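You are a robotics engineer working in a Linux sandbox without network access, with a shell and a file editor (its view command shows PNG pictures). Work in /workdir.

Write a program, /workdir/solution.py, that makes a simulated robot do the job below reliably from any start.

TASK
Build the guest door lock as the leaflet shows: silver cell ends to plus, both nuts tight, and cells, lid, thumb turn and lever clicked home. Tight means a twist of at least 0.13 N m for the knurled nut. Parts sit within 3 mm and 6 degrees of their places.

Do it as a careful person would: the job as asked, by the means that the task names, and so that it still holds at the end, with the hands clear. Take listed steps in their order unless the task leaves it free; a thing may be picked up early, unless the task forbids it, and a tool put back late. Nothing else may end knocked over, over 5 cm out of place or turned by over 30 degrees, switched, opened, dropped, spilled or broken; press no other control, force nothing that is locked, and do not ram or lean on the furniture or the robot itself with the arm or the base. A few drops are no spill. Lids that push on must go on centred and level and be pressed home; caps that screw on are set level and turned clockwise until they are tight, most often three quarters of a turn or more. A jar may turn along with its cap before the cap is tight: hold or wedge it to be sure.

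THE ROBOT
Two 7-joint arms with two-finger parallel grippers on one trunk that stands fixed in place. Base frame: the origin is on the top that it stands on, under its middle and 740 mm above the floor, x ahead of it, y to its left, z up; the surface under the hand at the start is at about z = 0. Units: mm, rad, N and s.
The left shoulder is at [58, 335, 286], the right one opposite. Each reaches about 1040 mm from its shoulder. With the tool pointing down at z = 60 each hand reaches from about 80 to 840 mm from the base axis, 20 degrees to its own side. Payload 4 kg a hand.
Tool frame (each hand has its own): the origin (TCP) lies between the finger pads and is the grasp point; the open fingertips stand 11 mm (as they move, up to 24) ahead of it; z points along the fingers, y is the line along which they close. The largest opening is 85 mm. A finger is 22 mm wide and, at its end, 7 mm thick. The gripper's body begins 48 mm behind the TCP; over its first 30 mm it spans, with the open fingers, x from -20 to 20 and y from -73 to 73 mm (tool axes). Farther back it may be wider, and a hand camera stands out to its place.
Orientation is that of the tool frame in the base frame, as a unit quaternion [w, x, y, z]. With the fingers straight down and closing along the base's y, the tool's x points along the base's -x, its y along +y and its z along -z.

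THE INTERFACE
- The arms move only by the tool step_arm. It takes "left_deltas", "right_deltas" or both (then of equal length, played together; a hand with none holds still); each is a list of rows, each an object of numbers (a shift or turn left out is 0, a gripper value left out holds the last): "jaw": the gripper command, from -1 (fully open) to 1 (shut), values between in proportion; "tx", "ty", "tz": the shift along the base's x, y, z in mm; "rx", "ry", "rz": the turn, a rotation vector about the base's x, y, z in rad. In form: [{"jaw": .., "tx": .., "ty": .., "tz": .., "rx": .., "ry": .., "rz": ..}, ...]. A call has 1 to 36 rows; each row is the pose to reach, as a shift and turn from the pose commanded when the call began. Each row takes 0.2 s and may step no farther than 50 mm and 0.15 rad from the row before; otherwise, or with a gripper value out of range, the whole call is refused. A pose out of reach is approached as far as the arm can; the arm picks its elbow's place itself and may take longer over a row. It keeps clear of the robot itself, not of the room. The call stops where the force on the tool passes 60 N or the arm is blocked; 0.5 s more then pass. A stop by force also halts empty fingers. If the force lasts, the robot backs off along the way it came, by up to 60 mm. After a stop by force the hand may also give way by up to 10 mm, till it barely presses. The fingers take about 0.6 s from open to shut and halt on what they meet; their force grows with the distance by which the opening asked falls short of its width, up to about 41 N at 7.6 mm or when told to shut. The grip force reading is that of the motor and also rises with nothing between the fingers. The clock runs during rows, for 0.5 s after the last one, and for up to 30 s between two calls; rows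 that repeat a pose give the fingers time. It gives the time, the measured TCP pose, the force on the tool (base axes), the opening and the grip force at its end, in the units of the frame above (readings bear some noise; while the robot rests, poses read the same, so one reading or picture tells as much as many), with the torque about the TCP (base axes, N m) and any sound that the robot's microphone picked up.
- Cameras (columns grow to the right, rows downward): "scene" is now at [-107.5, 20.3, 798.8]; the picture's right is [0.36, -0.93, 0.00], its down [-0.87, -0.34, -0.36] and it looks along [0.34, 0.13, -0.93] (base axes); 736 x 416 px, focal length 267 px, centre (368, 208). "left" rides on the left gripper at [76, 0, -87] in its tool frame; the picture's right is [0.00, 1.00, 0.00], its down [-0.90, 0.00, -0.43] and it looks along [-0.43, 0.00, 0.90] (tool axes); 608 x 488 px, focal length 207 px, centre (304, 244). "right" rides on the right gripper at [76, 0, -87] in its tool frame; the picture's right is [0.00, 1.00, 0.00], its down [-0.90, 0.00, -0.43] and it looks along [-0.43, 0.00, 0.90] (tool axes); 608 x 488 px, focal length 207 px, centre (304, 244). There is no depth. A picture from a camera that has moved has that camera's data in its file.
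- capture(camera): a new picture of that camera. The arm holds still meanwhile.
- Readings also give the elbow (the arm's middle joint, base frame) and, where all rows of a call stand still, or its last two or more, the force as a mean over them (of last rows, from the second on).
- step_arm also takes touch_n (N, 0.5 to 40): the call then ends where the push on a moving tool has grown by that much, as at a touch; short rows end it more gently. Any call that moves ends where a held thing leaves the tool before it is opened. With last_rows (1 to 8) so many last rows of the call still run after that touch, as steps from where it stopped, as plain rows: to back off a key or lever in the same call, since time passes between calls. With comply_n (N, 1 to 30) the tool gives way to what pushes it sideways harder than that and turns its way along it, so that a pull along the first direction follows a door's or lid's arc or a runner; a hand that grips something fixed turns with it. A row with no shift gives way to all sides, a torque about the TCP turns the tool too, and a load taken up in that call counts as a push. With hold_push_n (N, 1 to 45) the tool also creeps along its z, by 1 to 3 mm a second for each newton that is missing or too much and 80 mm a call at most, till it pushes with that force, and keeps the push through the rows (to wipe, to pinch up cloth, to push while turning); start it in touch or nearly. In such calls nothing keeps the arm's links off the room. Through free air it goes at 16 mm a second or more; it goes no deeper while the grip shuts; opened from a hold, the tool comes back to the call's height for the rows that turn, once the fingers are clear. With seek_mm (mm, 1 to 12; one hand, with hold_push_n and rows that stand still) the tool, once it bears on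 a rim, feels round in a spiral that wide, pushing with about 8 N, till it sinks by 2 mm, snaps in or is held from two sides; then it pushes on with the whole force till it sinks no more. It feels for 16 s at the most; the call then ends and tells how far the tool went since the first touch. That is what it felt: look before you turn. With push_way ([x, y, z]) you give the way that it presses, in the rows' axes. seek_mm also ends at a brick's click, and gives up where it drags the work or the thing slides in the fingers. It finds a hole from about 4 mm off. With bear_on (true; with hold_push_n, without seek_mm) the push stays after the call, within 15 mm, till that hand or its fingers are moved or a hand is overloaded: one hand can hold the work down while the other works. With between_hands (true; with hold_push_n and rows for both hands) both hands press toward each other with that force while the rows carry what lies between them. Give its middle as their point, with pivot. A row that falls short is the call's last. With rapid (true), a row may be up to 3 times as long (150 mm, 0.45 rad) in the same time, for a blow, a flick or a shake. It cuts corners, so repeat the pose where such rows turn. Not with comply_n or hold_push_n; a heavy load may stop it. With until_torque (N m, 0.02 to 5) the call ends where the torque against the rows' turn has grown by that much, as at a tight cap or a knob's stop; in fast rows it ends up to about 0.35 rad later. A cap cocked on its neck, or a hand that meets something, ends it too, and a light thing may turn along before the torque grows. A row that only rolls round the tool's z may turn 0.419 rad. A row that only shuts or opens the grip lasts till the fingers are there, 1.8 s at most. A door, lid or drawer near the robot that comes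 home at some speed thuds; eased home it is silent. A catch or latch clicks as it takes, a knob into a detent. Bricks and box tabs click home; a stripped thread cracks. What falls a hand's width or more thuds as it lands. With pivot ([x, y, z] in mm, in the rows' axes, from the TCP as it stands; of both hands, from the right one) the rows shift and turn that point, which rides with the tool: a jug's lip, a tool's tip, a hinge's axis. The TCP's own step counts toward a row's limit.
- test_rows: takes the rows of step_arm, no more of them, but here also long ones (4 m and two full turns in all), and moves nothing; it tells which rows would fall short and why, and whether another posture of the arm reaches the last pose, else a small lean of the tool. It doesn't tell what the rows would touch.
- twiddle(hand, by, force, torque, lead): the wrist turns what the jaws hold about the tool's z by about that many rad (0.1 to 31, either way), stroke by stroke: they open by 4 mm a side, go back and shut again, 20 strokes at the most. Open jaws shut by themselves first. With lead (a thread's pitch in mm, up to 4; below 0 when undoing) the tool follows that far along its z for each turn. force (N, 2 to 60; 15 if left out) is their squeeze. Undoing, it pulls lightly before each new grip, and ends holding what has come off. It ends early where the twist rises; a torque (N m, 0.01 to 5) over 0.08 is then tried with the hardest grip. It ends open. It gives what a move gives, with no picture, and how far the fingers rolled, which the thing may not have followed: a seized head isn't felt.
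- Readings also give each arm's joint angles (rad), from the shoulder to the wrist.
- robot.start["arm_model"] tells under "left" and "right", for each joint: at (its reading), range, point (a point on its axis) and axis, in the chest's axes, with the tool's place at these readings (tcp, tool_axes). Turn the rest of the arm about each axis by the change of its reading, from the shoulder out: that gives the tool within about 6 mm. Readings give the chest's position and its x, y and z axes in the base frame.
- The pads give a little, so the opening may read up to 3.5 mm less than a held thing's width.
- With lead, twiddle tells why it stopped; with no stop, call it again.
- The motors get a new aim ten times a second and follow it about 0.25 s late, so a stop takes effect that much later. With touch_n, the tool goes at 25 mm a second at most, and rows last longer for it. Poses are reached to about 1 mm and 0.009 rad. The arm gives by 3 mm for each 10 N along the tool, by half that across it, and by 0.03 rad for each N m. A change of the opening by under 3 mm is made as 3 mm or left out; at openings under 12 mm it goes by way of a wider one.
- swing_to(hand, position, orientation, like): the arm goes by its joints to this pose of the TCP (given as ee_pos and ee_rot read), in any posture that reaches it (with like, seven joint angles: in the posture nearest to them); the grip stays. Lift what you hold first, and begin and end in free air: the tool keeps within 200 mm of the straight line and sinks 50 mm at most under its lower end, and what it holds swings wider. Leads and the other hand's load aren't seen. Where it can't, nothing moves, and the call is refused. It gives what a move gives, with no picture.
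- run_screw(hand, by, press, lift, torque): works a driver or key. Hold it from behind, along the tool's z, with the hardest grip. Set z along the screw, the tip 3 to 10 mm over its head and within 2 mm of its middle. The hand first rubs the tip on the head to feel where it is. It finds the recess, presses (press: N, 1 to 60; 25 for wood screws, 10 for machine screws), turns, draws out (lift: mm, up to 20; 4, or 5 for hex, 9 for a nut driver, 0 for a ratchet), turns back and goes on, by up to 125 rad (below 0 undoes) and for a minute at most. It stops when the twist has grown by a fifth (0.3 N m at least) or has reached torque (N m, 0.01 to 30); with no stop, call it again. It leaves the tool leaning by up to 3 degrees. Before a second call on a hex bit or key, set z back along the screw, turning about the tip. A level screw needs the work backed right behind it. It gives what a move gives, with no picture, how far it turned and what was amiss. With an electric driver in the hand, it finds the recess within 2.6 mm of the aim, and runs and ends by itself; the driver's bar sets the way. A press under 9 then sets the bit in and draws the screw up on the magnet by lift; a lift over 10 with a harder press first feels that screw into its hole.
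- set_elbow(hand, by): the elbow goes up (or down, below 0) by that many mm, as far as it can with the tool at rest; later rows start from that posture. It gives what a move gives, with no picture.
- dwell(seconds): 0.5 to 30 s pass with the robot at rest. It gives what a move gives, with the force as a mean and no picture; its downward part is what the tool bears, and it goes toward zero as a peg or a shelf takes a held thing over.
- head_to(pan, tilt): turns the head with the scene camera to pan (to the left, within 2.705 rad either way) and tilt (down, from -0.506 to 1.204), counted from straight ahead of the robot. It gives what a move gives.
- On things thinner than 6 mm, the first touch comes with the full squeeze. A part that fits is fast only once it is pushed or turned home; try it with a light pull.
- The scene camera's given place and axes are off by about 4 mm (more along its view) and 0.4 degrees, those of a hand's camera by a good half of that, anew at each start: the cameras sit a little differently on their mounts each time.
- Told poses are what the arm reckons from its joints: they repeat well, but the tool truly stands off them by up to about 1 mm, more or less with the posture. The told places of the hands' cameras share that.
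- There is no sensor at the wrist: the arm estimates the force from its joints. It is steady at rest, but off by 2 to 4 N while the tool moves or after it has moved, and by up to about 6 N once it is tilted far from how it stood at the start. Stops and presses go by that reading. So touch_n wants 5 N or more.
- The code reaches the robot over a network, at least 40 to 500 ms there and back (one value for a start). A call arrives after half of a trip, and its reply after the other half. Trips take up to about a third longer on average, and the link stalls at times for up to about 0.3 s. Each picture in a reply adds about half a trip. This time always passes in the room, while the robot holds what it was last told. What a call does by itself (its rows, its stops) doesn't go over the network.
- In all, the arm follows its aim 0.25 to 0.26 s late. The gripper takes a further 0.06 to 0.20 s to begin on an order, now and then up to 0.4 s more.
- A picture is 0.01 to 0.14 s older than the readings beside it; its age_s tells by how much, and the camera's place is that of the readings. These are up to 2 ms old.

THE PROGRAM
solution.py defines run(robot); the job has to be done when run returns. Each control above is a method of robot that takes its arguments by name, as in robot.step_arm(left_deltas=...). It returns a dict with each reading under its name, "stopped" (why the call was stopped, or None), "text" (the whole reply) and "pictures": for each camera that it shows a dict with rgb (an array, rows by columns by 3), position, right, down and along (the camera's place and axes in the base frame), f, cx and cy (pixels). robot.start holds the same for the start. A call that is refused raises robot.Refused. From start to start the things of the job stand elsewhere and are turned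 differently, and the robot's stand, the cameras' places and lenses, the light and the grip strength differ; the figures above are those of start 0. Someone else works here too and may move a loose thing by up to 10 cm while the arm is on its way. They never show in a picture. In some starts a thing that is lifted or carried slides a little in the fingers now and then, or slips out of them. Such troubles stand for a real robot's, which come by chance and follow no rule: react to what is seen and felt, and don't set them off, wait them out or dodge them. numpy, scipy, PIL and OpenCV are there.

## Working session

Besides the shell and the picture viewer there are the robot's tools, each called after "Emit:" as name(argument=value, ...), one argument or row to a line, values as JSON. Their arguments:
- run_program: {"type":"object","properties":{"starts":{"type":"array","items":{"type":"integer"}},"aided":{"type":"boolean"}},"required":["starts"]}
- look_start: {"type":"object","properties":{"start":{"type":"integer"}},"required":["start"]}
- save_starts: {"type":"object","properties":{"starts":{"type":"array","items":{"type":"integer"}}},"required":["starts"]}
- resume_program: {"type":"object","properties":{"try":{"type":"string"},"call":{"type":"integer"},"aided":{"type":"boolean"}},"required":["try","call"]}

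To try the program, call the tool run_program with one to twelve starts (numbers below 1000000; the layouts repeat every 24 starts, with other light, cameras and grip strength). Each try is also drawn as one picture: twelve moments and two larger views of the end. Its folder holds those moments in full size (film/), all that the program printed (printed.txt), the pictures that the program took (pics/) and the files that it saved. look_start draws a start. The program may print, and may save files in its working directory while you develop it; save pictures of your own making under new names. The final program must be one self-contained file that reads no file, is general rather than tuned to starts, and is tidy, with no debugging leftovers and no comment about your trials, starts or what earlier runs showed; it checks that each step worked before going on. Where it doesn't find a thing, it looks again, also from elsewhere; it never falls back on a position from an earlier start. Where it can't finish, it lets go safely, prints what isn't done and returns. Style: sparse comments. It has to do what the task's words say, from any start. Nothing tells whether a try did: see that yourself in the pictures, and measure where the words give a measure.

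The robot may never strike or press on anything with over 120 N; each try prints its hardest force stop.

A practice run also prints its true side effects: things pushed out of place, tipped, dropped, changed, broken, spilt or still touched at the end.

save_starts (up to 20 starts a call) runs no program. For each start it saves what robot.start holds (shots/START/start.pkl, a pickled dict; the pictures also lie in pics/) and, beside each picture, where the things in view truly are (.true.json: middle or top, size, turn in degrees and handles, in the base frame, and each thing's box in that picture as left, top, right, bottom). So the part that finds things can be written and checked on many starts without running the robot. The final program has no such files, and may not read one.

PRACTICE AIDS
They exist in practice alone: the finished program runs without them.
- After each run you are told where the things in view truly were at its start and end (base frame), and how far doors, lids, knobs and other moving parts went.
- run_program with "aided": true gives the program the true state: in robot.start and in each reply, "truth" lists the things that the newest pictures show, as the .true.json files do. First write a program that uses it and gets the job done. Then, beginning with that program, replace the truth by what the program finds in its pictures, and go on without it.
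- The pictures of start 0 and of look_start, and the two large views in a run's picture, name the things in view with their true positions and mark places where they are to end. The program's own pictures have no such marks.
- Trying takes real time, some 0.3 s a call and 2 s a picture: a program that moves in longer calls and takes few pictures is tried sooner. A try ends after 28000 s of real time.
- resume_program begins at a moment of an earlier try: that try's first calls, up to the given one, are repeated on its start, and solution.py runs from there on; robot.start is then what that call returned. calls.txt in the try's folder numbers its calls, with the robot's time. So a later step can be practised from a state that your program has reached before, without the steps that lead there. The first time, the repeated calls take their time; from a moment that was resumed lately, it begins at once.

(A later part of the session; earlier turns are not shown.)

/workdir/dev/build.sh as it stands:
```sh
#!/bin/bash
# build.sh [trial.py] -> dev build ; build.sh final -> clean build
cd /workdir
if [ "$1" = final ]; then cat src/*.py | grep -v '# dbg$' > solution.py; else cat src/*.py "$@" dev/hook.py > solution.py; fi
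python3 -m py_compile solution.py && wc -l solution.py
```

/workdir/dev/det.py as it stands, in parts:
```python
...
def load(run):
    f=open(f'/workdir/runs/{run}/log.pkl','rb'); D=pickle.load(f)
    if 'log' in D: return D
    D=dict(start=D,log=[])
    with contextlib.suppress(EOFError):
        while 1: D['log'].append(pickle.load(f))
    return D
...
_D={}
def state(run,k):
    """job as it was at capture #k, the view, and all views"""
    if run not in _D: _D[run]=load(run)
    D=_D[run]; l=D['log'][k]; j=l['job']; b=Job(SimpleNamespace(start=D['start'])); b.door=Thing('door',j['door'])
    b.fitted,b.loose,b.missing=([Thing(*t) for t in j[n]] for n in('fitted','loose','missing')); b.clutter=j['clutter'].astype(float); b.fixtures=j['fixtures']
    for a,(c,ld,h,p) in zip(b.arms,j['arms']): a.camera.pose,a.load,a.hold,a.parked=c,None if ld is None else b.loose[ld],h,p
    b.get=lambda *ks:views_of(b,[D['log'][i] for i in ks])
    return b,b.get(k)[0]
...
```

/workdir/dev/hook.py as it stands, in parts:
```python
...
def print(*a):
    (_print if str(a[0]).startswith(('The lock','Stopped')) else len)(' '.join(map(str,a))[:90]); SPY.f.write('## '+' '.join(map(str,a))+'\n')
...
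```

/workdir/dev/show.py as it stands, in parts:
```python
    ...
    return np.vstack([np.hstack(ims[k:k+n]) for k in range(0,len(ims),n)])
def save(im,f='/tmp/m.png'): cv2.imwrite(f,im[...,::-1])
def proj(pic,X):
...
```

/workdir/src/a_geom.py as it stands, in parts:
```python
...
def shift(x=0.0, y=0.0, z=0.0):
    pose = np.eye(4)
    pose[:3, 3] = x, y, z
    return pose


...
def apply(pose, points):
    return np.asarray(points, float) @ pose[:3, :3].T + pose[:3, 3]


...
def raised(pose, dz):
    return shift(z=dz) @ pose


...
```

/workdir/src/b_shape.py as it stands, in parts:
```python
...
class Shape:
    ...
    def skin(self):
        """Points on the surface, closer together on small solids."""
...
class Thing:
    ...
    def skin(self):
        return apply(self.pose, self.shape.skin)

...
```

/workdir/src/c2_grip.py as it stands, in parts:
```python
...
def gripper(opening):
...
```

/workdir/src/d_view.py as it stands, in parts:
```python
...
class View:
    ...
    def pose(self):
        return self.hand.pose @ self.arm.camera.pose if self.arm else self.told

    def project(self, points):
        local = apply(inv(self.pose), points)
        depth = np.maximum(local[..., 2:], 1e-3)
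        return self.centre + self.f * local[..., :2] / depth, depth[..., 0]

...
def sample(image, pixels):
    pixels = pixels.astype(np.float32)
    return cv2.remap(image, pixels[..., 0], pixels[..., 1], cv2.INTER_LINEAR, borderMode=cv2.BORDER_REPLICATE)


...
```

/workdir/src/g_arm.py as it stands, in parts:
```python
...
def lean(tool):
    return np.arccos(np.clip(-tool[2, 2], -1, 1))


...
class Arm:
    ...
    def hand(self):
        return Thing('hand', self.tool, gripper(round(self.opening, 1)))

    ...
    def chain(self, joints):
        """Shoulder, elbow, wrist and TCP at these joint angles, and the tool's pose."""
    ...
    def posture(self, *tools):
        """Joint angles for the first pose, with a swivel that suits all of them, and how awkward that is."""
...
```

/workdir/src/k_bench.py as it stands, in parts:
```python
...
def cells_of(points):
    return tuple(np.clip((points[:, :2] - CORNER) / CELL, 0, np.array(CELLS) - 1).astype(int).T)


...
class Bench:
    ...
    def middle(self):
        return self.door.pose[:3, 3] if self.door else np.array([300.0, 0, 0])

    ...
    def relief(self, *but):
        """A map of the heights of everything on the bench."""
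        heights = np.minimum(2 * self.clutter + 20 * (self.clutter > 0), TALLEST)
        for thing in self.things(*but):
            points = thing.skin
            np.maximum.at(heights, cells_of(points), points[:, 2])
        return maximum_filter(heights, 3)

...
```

```bash
cd /workdir/dev; export OMP_NUM_THREADS=1; grep '^##' ../runs/029_start271/trace.txt | tail -45 | cut -c1-200; ./p <<'EOF'
from det import *
D=load('029_start271')
for k,l in enumerate(D['log']):
    if k>60: print(k,l['h'],l['tag'],np.round(l['pic']['position']),end=' | ')
EOF
```

```text
##   confirm cell 1.29 [0.87 0.54 0.12] [ 1.5  -1.68 -0.04 -0.01] [1.27] 
##   at [ 0.63  0.27 -0.66 -0.    0.    0.  ]
##   in hand [-0.24 -0.13  0.29  0.03  0.32 -0.46] [0.65, 0.65] 
##   cell [-0.09  0.2   6.71]
##   seated [-0.6  -0.13  6.98  0.    3.45 -0.19] support 0.79 
##   click 30 -0.2 ['heard: snap']
## plan cover direct right 4.1 lean 0.26 0.26 70 [ 324.94 -345.04   25.4 ] [245.37 -65.08  85.96] 
##   confirm cover 1.77 [0.97 0.84 0.04] [-0.49 -0.1  -0.05 -0.  ] [1.06] 
##   at [ 0.54 -0.19  0.32 -0.   -0.01 -0.  ]
##   in hand [-0.12 -0.    1.48  0.06  2.28  0.03] [0.31, 0.61] 
##   heights [ 0.35 -1.45] [-0.05  4.19] [ 1.9  0.1 -2.5]
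##   seated [-0.81  0.06  0.48  0.09 -0.17 -0.32] support 0.85 
## plan nut direct right 1.5 lean 0.00 0.00 31.6 [ 559.07 -538.2    27.06] [245.38  40.13 113.52] 
##   confirm nut 1.36 [0.78 0.58 0.  ] [ 0.09  0.03 -0.01 -0.  ] [1.36] 
##   at [-0.1   0.04 -0.35 -0.   -0.    0.  ]
## nut: it slipped out
## look near [ 576.88 -369.4   112.05]
## plan nut direct left 1.8 lean 0.00 0.00 31.6 [  23.71 -140.36   27.06] [245.38  40.13 113.52] 
##   confirm nut 1.38 [0.79 0.59 0.  ] [ 0.15  0.   -0.    0.  ] [1.39] 
##   at [ 0.92  0.15 -0.05 -0.   -0.    0.  ]
##   in hand [-0.2  -0.    0.18  0.01 -0.01 -0.  ] [0.75, 0.75] 
##   heights [4.94 4.94] [-0.36 -0.45] [1.8 1.8 1.3]
##     joints [ 0.54  0.45 -0.6   2.1   0.39  0.7   0.66] [218.  243.1 666.2] 5.201
##     joints [ 0.66  0.41 -0.43  2.1   0.27  0.67  0.78] [196.2 232.2 671.9]
##     joints [ 0.23  0.67 -1.12  2.1   0.8   0.89  2.3 ] [311.8 281.  618.9] 10.402
##     joints [ 0.78  0.39 -0.28  2.11  0.17  0.65  2.94] [178.1 221.9 675. ]
##     joints [ 0.4   0.52 -0.81  2.1   0.55  0.74  1.49] [251.  257.9 654. ] 15.602999999999998
##     joints [ 0.62  0.43 -0.48  2.11  0.3   0.67  1.74] [202.9 234.7 669.9]
##     joints [ 0.64  0.42 -0.46  2.11  0.3   0.67  0.66] [201.1 233.1 669.9] 20.804
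##     joints [ 0.84  0.39 -0.19  2.12  0.12  0.64  0.85] [168.9 215.1 676.2]
##     joints [ 0.27  0.62 -1.03  2.1   0.73  0.83  2.27] [294.  273.  631.1] 26.005
##     joints [ 0.99  0.38 -0.    2.12 -0.01  0.64  3.03] [150.1 203.  676.9]
##     joints [ 0.45  0.49 -0.72  2.1   0.48  0.72  1.46] [238.8 250.  658. ] 31.206
##     joints [ 0.77  0.4  -0.29  2.11  0.17  0.65  1.78] [182.2 221.1 673.8]
##     joints [ 0.16  0.83 -1.32  2.1   0.96  1.05  3.  ] [363.9 291.1 573.8] 36.407
##     joints [ 0.18  0.78 -1.25  2.1   0.92  0.99  3.06] [347.  288.  590.8]
##     joints [ 0.37  0.55 -0.85  2.1   0.6   0.76  1.71] [262.  259.2 648.1] 37.645999999999994
##   nut False the twist at the wrist rose to the torque asked for 37.645999999999994
## look all over nut
## look near [ 576.88 -369.4   112.05]
## look all over nut
## look near [ 576.88 -369.4   112.05]
## look all over nut
## look near [ 530.74 -279.98    6.63]
## Stopped: the nut is not to be found. Not fitted: nut, lid, thumb turn, lever
61 right nut [ 523. -603.  178.] | 62 right nut [ 548. -458.  258.] | 63 right nut [ 613. -439.  257.] | 64 left nut [  87. -184.  178.] | 65 left nut [323.  41. 224.] | 66 left nut [453. 140. 296.] | 67 left nut [452. 379. 296.] | 68 right nut [  70. -580.  297.] | 69 right nut [ 452. -101.  296.] | 70 right nut [ 452. -340.  296.] | 71 right nut [ 452. -580.  297.] | 72 right nut [ 72. 140. 298.] | 73 right nut [  70. -100.  297.] | 74 right nut [ 549. -459.  258.] | 75 right nut [ 613. -439.  257.] | 76 right nut [ 130. -519.  258.] | 77 right nut [482. -39. 257.] | 78 right nut [ 482. -279.  257.] | 79 right nut [ 482. -520.  257.] | 80 right nut [130. 200. 257.] | 81 right nut [131. -39. 257.] | 82 left nut [131. 440. 256.] | 83 left nut [482. 201. 256.] | 84 left nut [482. 439.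 256.] | 85 right nut [ 548. -459.  257.] | 86 right nut [ 614. -438.  258.] | 87 right nut [  11. -639.  257.] | 88 right nut [ 422. -161.  257.] | 89 right nut [ 421. -400.  257.] | 90 right nut [ 422. -639.  257.] | 91 left nut [423.  80. 256.] | 92 left nut [423. 320. 256.] | 93 left nut [  12. -160.  257.] | 94 right nut [ 517. -329.  258.] | 95 right nut [ 469. -296.  258.] | 
```

View /workdir/runs/029_start271/film.png

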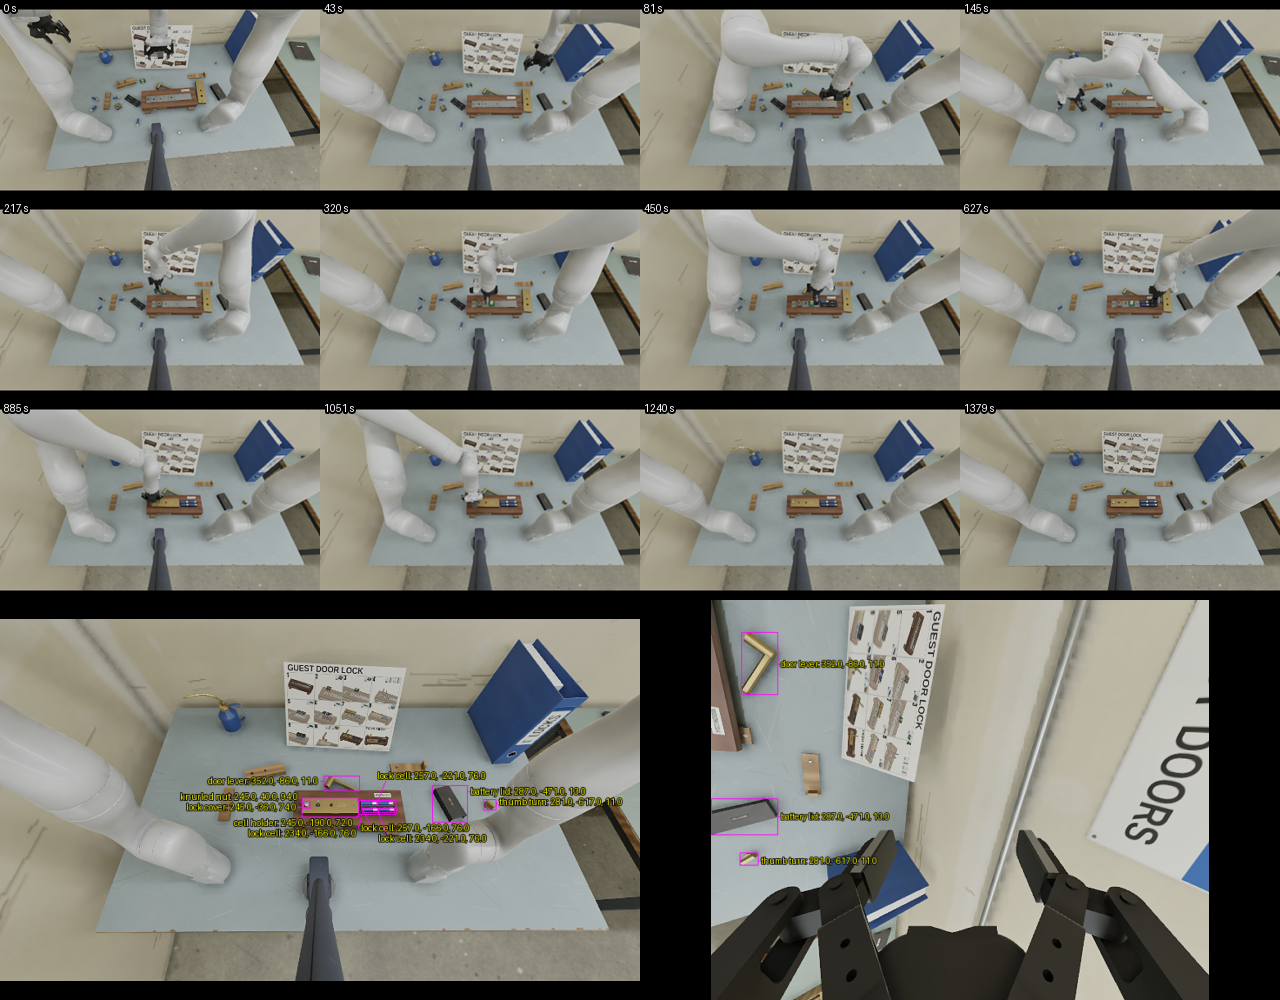

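```bash
cd /workdir/dev; export OMP_NUM_THREADS=1; ./p <<'EOF'
from det import *
import det
res=[]
for s in range(264,276):
    run=f'029_start{s}'; D=load(run); det._D[run]=D; L=D['log']
    for k in range(17,len(L)-1):
        if not L[k].get('job') or not L[k+1].get('job'): continue
        a0=[x[1] for x in L[k]['job']['arms']]; a1=[x[1] for x in L[k+1]['job']['arms']]
        for i in (0,1):
            if a0[i] is None and a1[i] is not None and L[k]['h']==L[k+1]['h']:
                b0,v0=state(run,k); b,v=state(run,k+1); arm=b.arms[i]; part=arm.load
                cand=[t for t in b0.loose if t.kind==part.kind]; 
                if not cand: continue
                src=min(cand,key=lambda t:norm(t.middle[:2]-v0.hand.pose[:2,3]))
                tool=v0.hand.pose.copy(); tool[:3,3]=src.middle+[0,0,20]
                if lean(tool)+lean(arm.tool)>1.3: continue
                first=arm.posture(tool)[0]
                if first is None: continue
                last=arm.joints
                path=[arm.chain(q)[1] for q in np.linspace(first,last,30)]
                heights=maximum_filter(b.relief(arm.load),7).clip(28)
                points=np.vstack([gripper(round(arm.opening)).skin[::3],apply(arm.hold,arm.load.shape.skin)])
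                P=np.array([p[:3,3] for p in path]); chord=np.linspace(P[0],P[-1],30); out=[]
                for pull in (0,.5,1):
                    pp=[shift(*pull*(c-p[:3,3]))@p for p,c in zip(path,chord)]
                    needs=np.array([min(300,p[2,3]+12+(heights[cells_of(apply(p,points))]-apply(p,points)[:,2]).max()) for p in pp])
                    ln=norm(np.diff([p[:2,3] for p in pp],axis=0),axis=1).sum()
                    rows=np.arange(30)*ln/30; lev=(needs-0.35*np.abs(rows-rows[:,None])).max(1)
                    ok=all(arm.posture(raised(p,z-p[2,3]))[1]<3 for p,z in zip(pp[::5],lev[::5]))
                    out+=[lev.mean(),lev.max(),ln,ok]
                res.append((s,part.kind,*out))
    det._D.clear()
A=np.array([r[2:] for r in res],float); print(len(A)); print(A.mean(0).round(2))
for r in res:
    if r[2]-min(r[6] if r[9] else 999,r[10] if r[13] else 999)>12: print(r[0],r[1],np.round(np.array(r[2:],float)))
EOF
```

```text
179
[116.87 146.85 379.6    1.   119.83 147.93 356.45   1.   123.6  150.52 348.52   0.95]
264 cell [135. 156. 430.   1. 116. 142. 405.   1. 101. 127. 396.   1.]
264 nut [118. 154. 542.   1. 100. 154. 525.   1.  98. 154. 519.   1.]
265 cassette [108. 135. 476.   1. 108. 135. 454.   1.  95. 135. 447.   1.]
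269 nut [124. 157. 619.   1.  95. 154. 573.   1.  95. 154. 557.   1.]
270 cell [126. 155. 512.   1. 124. 155. 467.   1.  96. 136. 451.   1.]
270 thumb turn [119. 152. 406.   1. 114. 152. 356.   1. 106. 152. 338.   1.]
271 cell [137. 155. 406.   1. 133. 155. 381.   1. 110. 136. 373.   1.]
272 cell [126. 178. 826.   1.  86. 123. 709.   1. 112. 155. 668.   1.]
274 lever [142. 187. 653.   1.  85. 120. 624.   1.  80. 103. 615.   1.]
275 cell [137. 156. 376.   1. 121. 142. 351.   1. 107. 137. 342.   0.]
```

```bash
cd /workdir; dev/build.sh; df -h /workdir | tail -1
```

```text
2236 solution.py
/dev/vda        252G   19G   64G  23% /
```

Emit:
run_program(
  starts=[276,277,278,279,280,281,282,283,284,285,286,287],
)

```text
start 276: the program ran to its end; ended at 1705 s after 521 calls; force stops 0; side effects: none; picture: runs/034_start276/film.png
truly, at the start (base frame, mm): spring cassette middle [318.0, 259.0, 7.0], turned -148.0 degrees; lock circuit board middle [95.0, 88.0, 7.0], turned 27.0 degrees; square spindle middle [390.0, 333.0, 41.0], turned -82.0 degrees; brass tailpiece middle [397.0, 284.0, 34.0], turned -82.0 degrees; cell holder middle [157.0, 430.0, 7.0], turned 169.0 degrees; lock cover middle [286.0, -254.0, 13.0], turned -110.0 degrees; lock cell middle [408.0, 578.0, 7.0], turned -106.0 degrees; lock cell middle [397.0, 157.0, 7.0], turned -39.0 degrees; lock cell middle [578.0, 448.0, 7.0], turned 19.0 degrees; lock cell middle [71.0, 193.0, 7.0], turned -155.0 degrees; knurled nut middle [434.0, -314.0, 7.0], turned 5.0 degrees; knurled nut middle [100.0, -74.0, 7.0], turned -41.0 degrees; battery lid middle [439.0, -66.0, 13.0], turned 161.0 degrees; thumb turn middle [628.0, -156.0, 11.0], turned -36.0 degrees; door lever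 middle [589.0, -282.0, 11.0], turned -83.0 degrees; cell rest middle [340.0, 485.0, 5.0], turned -90.0 degrees
truly, at the end (base frame, mm): lock cover middle [295.0, 113.0, 74.0], turned -90.0 degrees; knurled nut middle [295.0, 190.0, 94.0], turned 41.0 degrees; knurled nut middle [295.0, 34.0, 94.0], turned 24.0 degrees; battery lid middle [295.0, -42.0, 74.0], turned -90.0 degrees; thumb turn middle [295.0, 108.0, 98.0], turned 90.0 degrees; door lever middle [346.0, 152.0, 110.0], turned -90.0 degrees
The lock is built.
real 2535 s, cpu 223 s, 347 MB

start 277: the program ran to its end; ended at 2105 s after 626 calls; force stops 0; side effects: none; picture: runs/034_start277/film.png
truly, at the start (base frame, mm): spring cassette middle [361.0, 192.0, 7.0], turned -29.0 degrees; lock circuit board middle [342.0, 616.0, 7.0], turned 7.0 degrees; square spindle middle [430.0, 475.0, 41.0], turned -69.0 degrees; brass tailpiece middle [448.0, 428.0, 34.0], turned -69.0 degrees; cell holder middle [313.0, 354.0, 7.0], turned -167.0 degrees; lock cover middle [272.0, -116.0, 13.0], turned 3.0 degrees; lock cell middle [6.0, 242.0, 7.0], turned -127.0 degrees; lock cell middle [183.0, 519.0, 7.0], turned -124.0 degrees; lock cell middle [177.0, 314.0, 7.0], turned -66.0 degrees; lock cell middle [316.0, 428.0, 7.0], turned -173.0 degrees; knurled nut middle [329.0, -320.0, 7.0], turned -49.0 degrees; knurled nut middle [144.0, -273.0, 7.0], turned 11.0 degrees; battery lid middle [342.0, -433.0, 13.0], turned 92.0 degrees; thumb turn middle [150.0, -196.0, 11.0], turned 33.0 degrees; door lever middle [370.0, 11.0, 11.0], turned -112.0 degrees; lever rest middle [445.0, -150.0, 20.0], turned 180.0 degrees
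truly, at the end (base frame, mm): lock cover middle [245.0, 163.0, 74.0], turned -90.0 degrees; knurled nut middle [245.0, 240.0, 94.0], turned 118.0 degrees; knurled nut middle [245.0, 84.0, 94.0], turned -93.0 degrees; battery lid middle [245.0, 8.0, 74.0], turned -90.0 degrees; thumb turn middle [245.0, 158.0, 98.0], turned 90.0 degrees; door lever middle [296.0, 202.0, 110.0], turned -90.0 degrees
The lock is built.
real 3085 s, cpu 309 s, 328 MB

start 278: the program ran to its end; ended at 1737 s after 543 calls; force stops 0; side effects: none; picture: runs/034_start278/film.png
truly, at the start (base frame, mm): spring cassette middle [276.0, -99.0, 7.0], turned 18.0 degrees; lock circuit board middle [113.0, -40.0, 7.0], turned -110.0 degrees; square spindle middle [495.0, 32.0, 41.0], turned -85.0 degrees; brass tailpiece middle [499.0, -18.0, 34.0], turned -85.0 degrees; cell holder middle [293.0, 16.0, 7.0], turned 5.0 degrees; lock cover middle [201.0, -645.0, 13.0], turned -14.0 degrees; lock cell middle [60.0, 133.0, 7.0], turned -12.0 degrees; lock cell middle [147.0, 127.0, 7.0], turned 134.0 degrees; lock cell middle [420.0, -113.0, 7.0], turned 72.0 degrees; lock cell middle [183.0, -91.0, 7.0], turned 136.0 degrees; knurled nut middle [75.0, -441.0, 7.0], turned -146.0 degrees; knurled nut middle [289.0, -564.0, 7.0], turned -75.0 degrees; battery lid middle [120.0, -774.0, 13.0], turned -138.0 degrees; thumb turn middle [78.0, -522.0, 11.0], turned -17.0 degrees; door lever middle [414.0, -243.0, 11.0], turned -27.0 degrees; spindle block middle [499.0, -18.0, 13.0], turned -85.0 degrees
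truly, at the end (base frame, mm): lock cover middle [245.0, -236.0, 74.0], turned -90.0 degrees; knurled nut middle [245.0, -316.0, 94.0], turned -89.0 degrees; knurled nut middle [245.0, -160.0, 94.0], turned 25.0 degrees; battery lid middle [245.0, -392.0, 74.0], turned -90.0 degrees; thumb turn middle [245.0, -242.0, 98.0], turned 90.0 degrees; door lever middle [296.0, -198.0, 110.0], turned -90.0 degrees
The lock is built.
real 3023 s, cpu 401 s, 343 MB

start 279: the program ran to its end; ended at 1682 s after 551 calls; force stops 0; side effects: none; picture: runs/034_start279/film.png
truly, at the start (base frame, mm): spring cassette middle [469.0, 404.0, 7.0], turned 94.0 degrees; lock circuit board middle [510.0, 79.0, 7.0], turned 107.0 degrees; square spindle middle [470.0, 311.0, 41.0], turned -63.0 degrees; brass tailpiece middle [493.0, 266.0, 34.0], turned -63.0 degrees; cell holder middle [187.0, 309.0, 7.0], turned 83.0 degrees; lock cover middle [360.0, -307.0, 13.0], turned -29.0 degrees; lock cell middle [238.0, 162.0, 7.0], turned 50.0 degrees; lock cell middle [315.0, 254.0, 7.0], turned 10.0 degrees; lock cell middle [312.0, 322.0, 7.0], turned 123.0 degrees; lock cell middle [342.0, 486.0, 7.0], turned -86.0 degrees; knurled nut middle [581.0, -253.0, 7.0], turned 38.0 degrees; battery lid middle [118.0, -118.0, 13.0], turned -91.0 degrees; thumb turn middle [442.0, -430.0, 11.0], turned 5.0 degrees; door lever middle [494.0, -139.0, 11.0], turned -62.0 degrees; leaflet middle [699.0, 14.0, 133.0], turned -86.0 degrees; cell rest middle [340.0, 385.0, 5.0], turned -90.0 degrees
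truly, at the end (base frame, mm): lock cover middle [295.0, 13.0, 74.0], turned -90.0 degrees; knurled nut middle [295.0, -66.0, 94.0], turned -111.0 degrees; knurled nut middle [295.0, 90.0, 94.0], turned -139.0 degrees; battery lid middle [295.0, -142.0, 74.0], turned -90.0 degrees; thumb turn middle [295.0, 8.0, 98.0], turned 90.0 degrees; door lever middle [346.0, 52.0, 110.0], turned -90.0 degrees
The lock is built.
real 2598 s, cpu 242 s, 292 MB

start 280: the program ran to its end; ended at 1731 s after 503 calls; force stops 0; side effects: none; picture: runs/034_start280/film.png
truly, at the start (base frame, mm): spring cassette middle [319.0, 451.0, 7.0], turned -149.0 degrees; lock circuit board middle [363.0, 184.0, 7.0], turned -61.0 degrees; square spindle middle [455.0, 234.0, 41.0], turned -96.0 degrees; brass tailpiece middle [449.0, 184.0, 34.0], turned -96.0 degrees; cell holder middle [329.0, 261.0, 7.0], turned -2.0 degrees; lock cover middle [252.0, -386.0, 13.0], turned 179.0 degrees; lock cell middle [168.0, 318.0, 7.0], turned -131.0 degrees; lock cell middle [455.0, 517.0, 7.0], turned -43.0 degrees; lock cell middle [74.0, 111.0, 7.0], turned 117.0 degrees; lock cell middle [509.0, 387.0, 7.0], turned 109.0 degrees; knurled nut middle [510.0, -170.0, 7.0], turned 116.0 degrees; knurled nut middle [190.0, -317.0, 7.0], turned 86.0 degrees; battery lid middle [392.0, -511.0, 13.0], turned -156.0 degrees; thumb turn middle [394.0, -372.0, 11.0], turned -171.0 degrees; door lever middle [427.0, -49.0, 11.0], turned 110.0 degrees; cell rest middle [340.0, 385.0, 5.0], turned -90.0 degrees
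truly, at the end (base frame, mm): spring cassette middle [295.0, 52.0, 72.0], turned 180.0 degrees; square spindle middle [295.0, 52.0, 80.0], turned -90.0 degrees; lock cover middle [295.0, 14.0, 74.0], turned -90.0 degrees; knurled nut middle [295.0, 90.0, 94.0], turned 155.0 degrees; knurled nut middle [295.0, -66.0, 94.0], turned 91.0 degrees; battery lid middle [295.0, -142.0, 74.0], turned -90.0 degrees; thumb turn middle [295.0, 8.0, 98.0], turned -90.0 degrees; door lever middle [346.0, 52.0, 110.0], turned -90.0 degrees
The lock is built.
real 2675 s, cpu 223 s, 341 MB

start 281: the program ran to its end; ended at 1555 s after 496 calls; force stops 0; side effects: none; picture: runs/034_start281/film.png
truly, at the start (base frame, mm): spring cassette middle [111.0, 96.0, 7.0], turned 8.0 degrees; lock circuit board middle [289.0, 133.0, 7.0], turned -175.0 degrees; square spindle middle [475.0, 192.0, 41.0], turned -95.0 degrees; brass tailpiece middle [470.0, 143.0, 34.0], turned -95.0 degrees; cell holder middle [194.0, 265.0, 7.0], turned -76.0 degrees; lock cover middle [308.0, -391.0, 13.0], turned -3.0 degrees; lock cell middle [357.0, 75.0, 7.0], turned 19.0 degrees; lock cell middle [382.0, 212.0, 7.0], turned -7.0 degrees; lock cell middle [207.0, 129.0, 7.0], turned -113.0 degrees; lock cell middle [525.0, 263.0, 7.0], turned -55.0 degrees; knurled nut middle [193.0, -601.0, 7.0], turned 55.0 degrees; knurled nut middle [660.0, -334.0, 7.0], turned 58.0 degrees; battery lid middle [319.0, -502.0, 13.0], turned -10.0 degrees; thumb turn middle [429.0, -508.0, 11.0], turned -144.0 degrees; door lever middle [109.0, -492.0, 11.0], turned -162.0 degrees; spindle block middle [470.0, 143.0, 13.0], turned -95.0 degrees
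truly, at the end (base frame, mm): lock cover middle [295.0, -87.0, 74.0], turned -90.0 degrees; knurled nut middle [295.0, -10.0, 94.0], turned 153.0 degrees; knurled nut middle [295.0, -166.0, 94.0], turned -123.0 degrees; battery lid middle [295.0, -242.0, 74.0], turned -90.0 degrees; thumb turn middle [295.0, -92.0, 98.0], turned -90.0 degrees; door lever middle [346.0, -48.0, 110.0], turned -90.0 degrees
The lock is built.
real 2491 s, cpu 177 s, 341 MB

start 282: the program ran to its end; ended at 1477 s after 477 calls; force stops 0; side effects: none; picture: runs/034_start282/film.png
truly, at the start (base frame, mm): spring cassette middle [208.0, -163.0, 7.0], turned -1.0 degrees; lock circuit board middle [208.0, 96.0, 7.0], turned -145.0 degrees; square spindle middle [467.0, 176.0, 41.0], turned -88.0 degrees; brass tailpiece middle [469.0, 126.0, 34.0], turned -88.0 degrees; cell holder middle [365.0, 127.0, 7.0], turned 102.0 degrees; lock cover middle [343.0, -401.0, 13.0], turned 3.0 degrees; lock cell middle [298.0, 78.0, 7.0], turned -106.0 degrees; lock cell middle [375.0, 372.0, 7.0], turned 20.0 degrees; lock cell middle [121.0, 202.0, 7.0], turned 50.0 degrees; lock cell middle [585.0, 258.0, 7.0], turned -147.0 degrees; knurled nut middle [257.0, -484.0, 7.0], turned 110.0 degrees; knurled nut middle [292.0, -525.0, 7.0], turned -108.0 degrees; battery lid middle [486.0, -246.0, 13.0], turned 146.0 degrees; thumb turn middle [626.0, -531.0, 11.0], turned 131.0 degrees; door lever middle [464.0, -93.0, 11.0], turned -19.0 degrees; spindle block middle [469.0, 126.0, 13.0], turned -88.0 degrees
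truly, at the end (base frame, mm): spring cassette middle [295.0, -48.0, 72.0], turned 90.0 degrees; square spindle middle [295.0, -48.0, 80.0], turned -90.0 degrees; lock cover middle [295.0, -86.0, 74.0], turned -90.0 degrees; knurled nut middle [295.0, -166.0, 94.0], turned -125.0 degrees; knurled nut middle [295.0, -10.0, 94.0], turned -12.0 degrees; battery lid middle [295.0, -242.0, 74.0], turned -90.0 degrees; thumb turn middle [295.0, -92.0, 98.0], turned -90.0 degrees; door lever middle [346.0, -48.0, 110.0], turned -90.0 degrees
The lock is built.
real 2338 s, cpu 185 s, 351 MB

start 283: the program ran to its end; ended at 1592 s after 510 calls; force stops 0; side effects: none; picture: runs/034_start283/film.png
truly, at the start (base frame, mm): spring cassette middle [298.0, 403.0, 7.0], turned -158.0 degrees; lock circuit board middle [165.0, -139.0, 7.0], turned 30.0 degrees; square spindle middle [530.0, 184.0, 41.0], turned -80.0 degrees; brass tailpiece middle [538.0, 135.0, 34.0], turned -80.0 degrees; cell holder middle [423.0, 99.0, 7.0], turned 148.0 degrees; lock cover middle [283.0, -408.0, 13.0], turned -169.0 degrees; lock cell middle [348.0, 202.0, 7.0], turned -128.0 degrees; lock cell middle [209.0, 58.0, 7.0], turned -85.0 degrees; lock cell middle [73.0, 166.0, 7.0], turned -17.0 degrees; lock cell middle [418.0, -3.0, 7.0], turned 142.0 degrees; knurled nut middle [383.0, -532.0, 7.0], turned -95.0 degrees; knurled nut middle [406.0, -349.0, 7.0], turned -34.0 degrees; battery lid middle [158.0, -581.0, 13.0], turned 79.0 degrees; thumb turn middle [307.0, -546.0, 11.0], turned 25.0 degrees; door lever middle [524.0, -547.0, 11.0], turned -19.0 degrees; spindle block middle [538.0, 135.0, 13.0], turned -80.0 degrees
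truly, at the end (base frame, mm): lock cover middle [295.0, -87.0, 74.0], turned -90.0 degrees; knurled nut middle [295.0, -10.0, 94.0], turned 0.0 degrees; knurled nut middle [295.0, -166.0, 94.0], turned 13.0 degrees; battery lid middle [295.0, -242.0, 74.0], turned -90.0 degrees; thumb turn middle [295.0, -92.0, 98.0], turned 90.0 degrees; door lever middle [346.0, -48.0, 110.0], turned -90.0 degrees
The lock is built.
real 2501 s, cpu 226 s, 313 MB

start 284: the program ran to its end; ended at 1410 s after 487 calls; force stops 0; side effects: none; picture: runs/034_start284/film.png
truly, at the start (base frame, mm): spring cassette middle [125.0, -98.0, 7.0], turned -97.0 degrees; lock circuit board middle [400.0, -383.0, 7.0], turned 142.0 degrees; square spindle middle [369.0, -121.0, 41.0], turned -52.0 degrees; brass tailpiece middle [400.0, -161.0, 34.0], turned -52.0 degrees; cell holder middle [226.0, -91.0, 7.0], turned -38.0 degrees; lock cover middle [360.0, -612.0, 13.0], turned -2.0 degrees; lock cell middle [232.0, 47.0, 7.0], turned -101.0 degrees; lock cell middle [646.0, -4.0, 7.0], turned -153.0 degrees; lock cell middle [543.0, 57.0, 7.0], turned -111.0 degrees; lock cell middle [525.0, -194.0, 7.0], turned 61.0 degrees; knurled nut middle [437.0, -726.0, 7.0], turned 72.0 degrees; knurled nut middle [317.0, -698.0, 7.0], turned 147.0 degrees; battery lid middle [157.0, -585.0, 13.0], turned 156.0 degrees; thumb turn middle [256.0, -706.0, 11.0], turned -4.0 degrees; door lever middle [492.0, -339.0, 11.0], turned 105.0 degrees; spindle block middle [400.0, -161.0, 13.0], turned -52.0 degrees
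truly, at the end (base frame, mm): lock cover middle [295.0, -287.0, 74.0], turned -90.0 degrees; knurled nut middle [295.0, -210.0, 94.0], turned -75.0 degrees; knurled nut middle [295.0, -366.0, 94.0], turned -174.0 degrees; battery lid middle [295.0, -442.0, 74.0], turned -90.0 degrees; thumb turn middle [295.0, -292.0, 98.0], turned 89.0 degrees; door lever middle [346.0, -249.0, 110.0], turned -90.0 degrees
The lock is built.
real 2152 s, cpu 151 s, 347 MB

start 285: the program ran to its end; ended at 1510 s after 465 calls; force stops 0; side effects: none; picture: runs/034_start285/film.png
truly, at the start (base frame, mm): spring cassette middle [110.0, 163.0, 7.0], turned -119.0 degrees; lock circuit board middle [385.0, 112.0, 7.0], turned 103.0 degrees; square spindle middle [441.0, 331.0, 41.0], turned -113.0 degrees; brass tailpiece middle [421.0, 286.0, 34.0], turned -113.0 degrees; cell holder middle [192.0, 347.0, 7.0], turned 137.0 degrees; lock cover middle [279.0, -318.0, 13.0], turned -96.0 degrees; lock cell middle [390.0, 466.0, 14.0], turned 89.0 degrees; lock cell middle [288.0, 208.0, 7.0], turned -44.0 degrees; lock cell middle [450.0, 104.0, 7.0], turned -78.0 degrees; lock cell middle [298.0, 591.0, 7.0], turned 10.0 degrees; knurled nut middle [344.0, -139.0, 7.0], turned 134.0 degrees; knurled nut middle [359.0, -380.0, 7.0], turned 12.0 degrees; battery lid middle [200.0, -546.0, 13.0], turned 178.0 degrees; thumb turn middle [403.0, -371.0, 11.0], turned 72.0 degrees; door lever middle [465.0, -88.0, 11.0], turned -99.0 degrees; cell rest middle [358.0, 468.0, 5.0], turned -95.0 degrees
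truly, at the end (base frame, mm): lock cover middle [245.0, 63.0, 74.0], turned -90.0 degrees; knurled nut middle [245.0, -16.0, 94.0], turned -126.0 degrees; knurled nut middle [245.0, 140.0, 94.0], turned 103.0 degrees; battery lid middle [245.0, -92.0, 74.0], turned -90.0 degrees; thumb turn middle [245.0, 58.0, 98.0], turned -90.0 degrees; door lever middle [296.0, 102.0, 110.0], turned -90.0 degrees
The lock is built.
real 2336 s, cpu 194 s, 296 MB

start 286: the program ran to its end; ended at 1576 s after 512 calls; force stops 0; side effects: none; picture: runs/034_start286/film.png
truly, at the start (base frame, mm): spring cassette middle [193.0, -191.0, 7.0], turned 34.0 degrees; lock circuit board middle [214.0, 203.0, 7.0], turned 41.0 degrees; square spindle middle [507.0, 56.0, 41.0], turned -128.0 degrees; brass tailpiece middle [476.0, 17.0, 34.0], turned -128.0 degrees; cell holder middle [61.0, 120.0, 7.0], turned -63.0 degrees; lock cover middle [167.0, -480.0, 13.0], turned -29.0 degrees; lock cell middle [199.0, 19.0, 7.0], turned 80.0 degrees; lock cell middle [407.0, -98.0, 7.0], turned -84.0 degrees; lock cell middle [375.0, 10.0, 7.0], turned 42.0 degrees; lock cell middle [300.0, -33.0, 7.0], turned -155.0 degrees; knurled nut middle [345.0, -622.0, 7.0], turned 95.0 degrees; knurled nut middle [310.0, -728.0, 7.0], turned 146.0 degrees; battery lid middle [478.0, -257.0, 13.0], turned -59.0 degrees; thumb turn middle [476.0, -609.0, 11.0], turned 2.0 degrees; door lever middle [640.0, -479.0, 11.0], turned 8.0 degrees; leaflet middle [666.0, -139.0, 133.0], turned -86.0 degrees
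truly, at the end (base frame, mm): lock cover middle [295.0, -186.0, 74.0], turned -90.0 degrees; knurled nut middle [295.0, -266.0, 94.0], turned -105.0 degrees; knurled nut middle [295.0, -110.0, 94.0], turned 28.0 degrees; battery lid middle [295.0, -342.0, 74.0], turned -90.0 degrees; thumb turn middle [295.0, -192.0, 98.0], turned 90.0 degrees; door lever middle [346.0, -148.0, 110.0], turned -90.0 degrees
The lock is built.
real 2478 s, cpu 242 s, 304 MB

start 287: the program ran to its end; ended at 1573 s after 506 calls; force stops 0; side effects: none; picture: runs/034_start287/film.png
truly, at the start (base frame, mm): spring cassette middle [469.0, 105.0, 7.0], turned 27.0 degrees; lock circuit board middle [266.0, 186.0, 7.0], turned -109.0 degrees; square spindle middle [489.0, 334.0, 41.0], turned -96.0 degrees; brass tailpiece middle [484.0, 285.0, 34.0], turned -96.0 degrees; cell holder middle [376.0, 502.0, 7.0], turned 143.0 degrees; lock cover middle [326.0, -276.0, 13.0], turned -5.0 degrees; lock cell middle [391.0, 116.0, 7.0], turned -85.0 degrees; lock cell middle [161.0, 252.0, 7.0], turned 41.0 degrees; lock cell middle [191.0, 105.0, 7.0], turned -120.0 degrees; lock cell middle [171.0, 354.0, 7.0], turned -143.0 degrees; knurled nut middle [585.0, -274.0, 7.0], turned 4.0 degrees; knurled nut middle [339.0, -446.0, 7.0], turned 40.0 degrees; battery lid middle [232.0, -487.0, 13.0], turned 20.0 degrees; thumb turn middle [149.0, -172.0, 11.0], turned 132.0 degrees; door lever middle [451.0, -81.0, 11.0], turned 98.0 degrees; spindle block middle [484.0, 285.0, 13.0], turned -96.0 degrees
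truly, at the end (base frame, mm): spring cassette middle [295.0, 52.0, 72.0], turned 90.0 degrees; square spindle middle [295.0, 52.0, 80.0], turned -180.0 degrees; lock cover middle [295.0, 13.0, 74.0], turned -90.0 degrees; knurled nut middle [295.0, 90.0, 94.0], turned -165.0 degrees; knurled nut middle [295.0, -66.0, 94.0], turned -102.0 degrees; battery lid middle [295.0, -142.0, 74.0], turned -90.0 degrees; thumb turn middle [295.0, 8.0, 98.0], turned 90.0 degrees; door lever middle [346.0, 52.0, 110.0], turned -90.0 degrees
The lock is built.
real 2480 s, cpu 225 s, 354 MB
```

```bash
cd /workdir; for s in $(seq 276 287); do echo "== $s"; grep '^##' runs/034_start$s/trace.txt | grep -E '^## (cassette|board|spindle|tailpiece|holder|cell|cover|nut|lid|thumb turn|lever): |missing|detour|drag|handover|again|gone|look all' | cut -c1-150; done; tail -5 runs/034_start277/printed.txt
```

```text
== 276
## missing [] weak []
## plan cassette drag right 20.0 lean 0.00 0.00 0 [316.59 260.27  38.05] [308.89 304.61  38.05] 
## plan holder detour left 8.0 lean 0.52 0.26 58 [163.54 428.52  25.88] [264.83 632.5   42.24] 
## plan lever handover right 6.7 lean 0.03 0.26 26.5 [ 609.1  -319.59   27.37] [318.46 151.16 142.24] 
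== 277
## missing [] weak []
## cell: it slipped out
## nut: the fingers missed it
## plan nut detour left 6.7 lean 0.26 0.26 31.6 [ 149.14 -270.34   27.86] [ 243.08 -232.5    28.58] 
## nut: it slipped out
## plan nut detour left 12.6 lean 0.26 0.79 31.6 [ 218.11 -198.08   28.56] [ 350.02 -229.98   27.28] 
## plan lever detour left 18.5 lean 0.52 0.79 39.6 [385.07  59.82  28.26] [ 378.6  -288.24   26.77] 
## plan lever handover right 8.3 lean 0.03 0.00 26.5 [ 332.48 -381.89   26.93] [269.75 200.97 141.89] 
== 278
## missing [] weak [('cassette', 0.83)]
## plan cassette detour left 11.0 lean 0.26 0.26 47 [271.87 -87.03  27.49] [452.5  164.77  28.24] 
## cover: the fingers met something
## plan nut detour right 10.3 lean 0.52 0.26 31.6 [  76.27 -444.82   27.91] [171.29 -32.5   30.62] 
## thumb turn: the arm falls short
## plan lever handover right 6.9 lean 0.03 0.26 26.5 [ 456.89 -246.21   27.23] [ 268.82 -198.16  141.8 ] 
== 279
## missing [] weak []
## cassette: the fingers missed it
## cassette: it slipped out
## plan cell detour right 9.1 lean 0.26 0.26 64 [232.85 164.18  24.35] [167.17  14.56  24.79] 
## plan nut detour right 9.1 lean 0.52 0.26 31.6 [ 143.13 -440.95   27.87] [ 228.36 -566.64   30.62] 
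## plan lever handover right 6.8 lean 0.03 0.26 26.5 [ 525.19 -166.88   27.06] [318.    51.34 141.97] 
== 280
## missing [] weak []
## plan cell detour right 9.1 lean 0.26 0.26 64 [170.   318.51  24.9 ] [161.61   9.52  25.82] 
## thumb turn: it slipped out
## plan lever detour right 38.4 lean 0.03 0.00 19.5 [413.79 -58.24  31.17] [165.94 -52.75  33.28] 
## plan lever handover left 6.8 lean 0.03 0.26 26.5 [165.94 -98.29  27.56] [318.51  51.79 141.19] 
== 281
## missing [] weak []
## cell: the arm falls short
## thumb turn: it slipped out
## plan lever handover right 12.6 lean 0.56 0.00 26.5 [  78.63 -516.73   29.17] [323.17 -48.8  142.88] 
== 282
## missing [] weak [('cassette', 0.84)]
## holder: the fingers met something
## plan lever handover left 6.7 lean 0.03 0.26 26.5 [506.19 -91.03  27.06] [318.11 -48.55 141.97] 
== 283
## missing [] weak []
## thumb turn: it does not sit in the fingers as it should
## thumb turn: it does not sit in the fingers as it should
## plan lever handover right 6.7 lean 0.03 0.26 26.5 [ 567.55 -544.83   27.08] [318.55 -48.13 141.5 ] 
== 284
## missing [] weak []
## plan lever handover right 6.6 lean 0.03 0.26 26.5 [ 467.01 -303.72   27.08] [ 318.29 -248.71  142.04] 
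== 285
## missing [] weak []
## plan cell detour left 13.7 lean 0.26 0.26 65.5 [291.62 215.65  24.2 ] [427.74 115.55  24.92] 
## gone cell [421.49 109.29   6.86]
## plan lever handover left 6.6 lean 0.03 0.26 26.5 [ 473.3  -129.31   27.06] [268.05 101.22 142.31] 
== 286
## missing [] weak []
## plan cell detour right 5.0 lean 0.00 0.00 64 [406.14 -96.92  23.06] [366.04  68.96  23.9 ] 
## plan cell detour right 10.3 lean 0.26 0.26 64 [298.35 -28.77  24.28] [185.44 117.83  24.79] 
## plan lever detour right 18.0 lean 0.52 0.79 39.6 [ 590.64 -490.37   28.26] [ 567.25 -682.59   26.77] 
## plan lever handover right 7.5 lean 0.03 0.26 26.5 [ 472.23 -713.06   27.06] [ 318.13 -148.71  141.89] 
== 287
## missing [] weak []
## cassette: the fingers missed it
## plan cell detour right 8.3 lean 0.00 0.00 64 [397.45 121.26  23.32] [369.5  229.56  23.9 ] 
## plan cell detour left 10.6 lean 0.52 0.26 28 [179.49 360.08  27.96] [522.5  -23.59  36.23] 
## plan lever handover left 6.8 lean 0.03 0.26 26.5 [431.26 -43.6   27.59] [319.14  51.14 142.32] 
The lock is built.
real 3085 s, cpu 309 s, 328 MB
```

```bash
cd /workdir/dev; export OMP_NUM_THREADS=1; ./p <<'EOF'
from det import *
import det
R=[]
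for s in range(276,288):
    run=f'034_start{s}'; D=load(run); det._D[run]=D; L=D['log']
    ks=[k for k,l in enumerate(L) if l['tag']=='cell' and l.get('job') and sum(t[0]=='cell' for t in l['job']['fitted'])==3]
    k=ks[-1]; b,v=state(run,k)
    # rectify door top: x along the door
    u,w=np.meshgrid(np.arange(-160,170,.52),np.arange(36,-36,-.52))
    P=apply(b.door.pose,np.dstack([u,w,np.full(u.shape,76.)]))
    im=sample(v.rgb,v.project(P)[0]).clip(0,255).astype(np.uint8).copy()
    cv2.putText(im,str(s),(4,16),0,.5,(255,255,0),1); R.append(im); det._D.clear()
from PIL import Image
Image.fromarray(np.vstack([np.hstack(R[i:i+2]) for i in range(0,12,2)])).save('/tmp/m.png')
EOF
```

```text
(no output)
```

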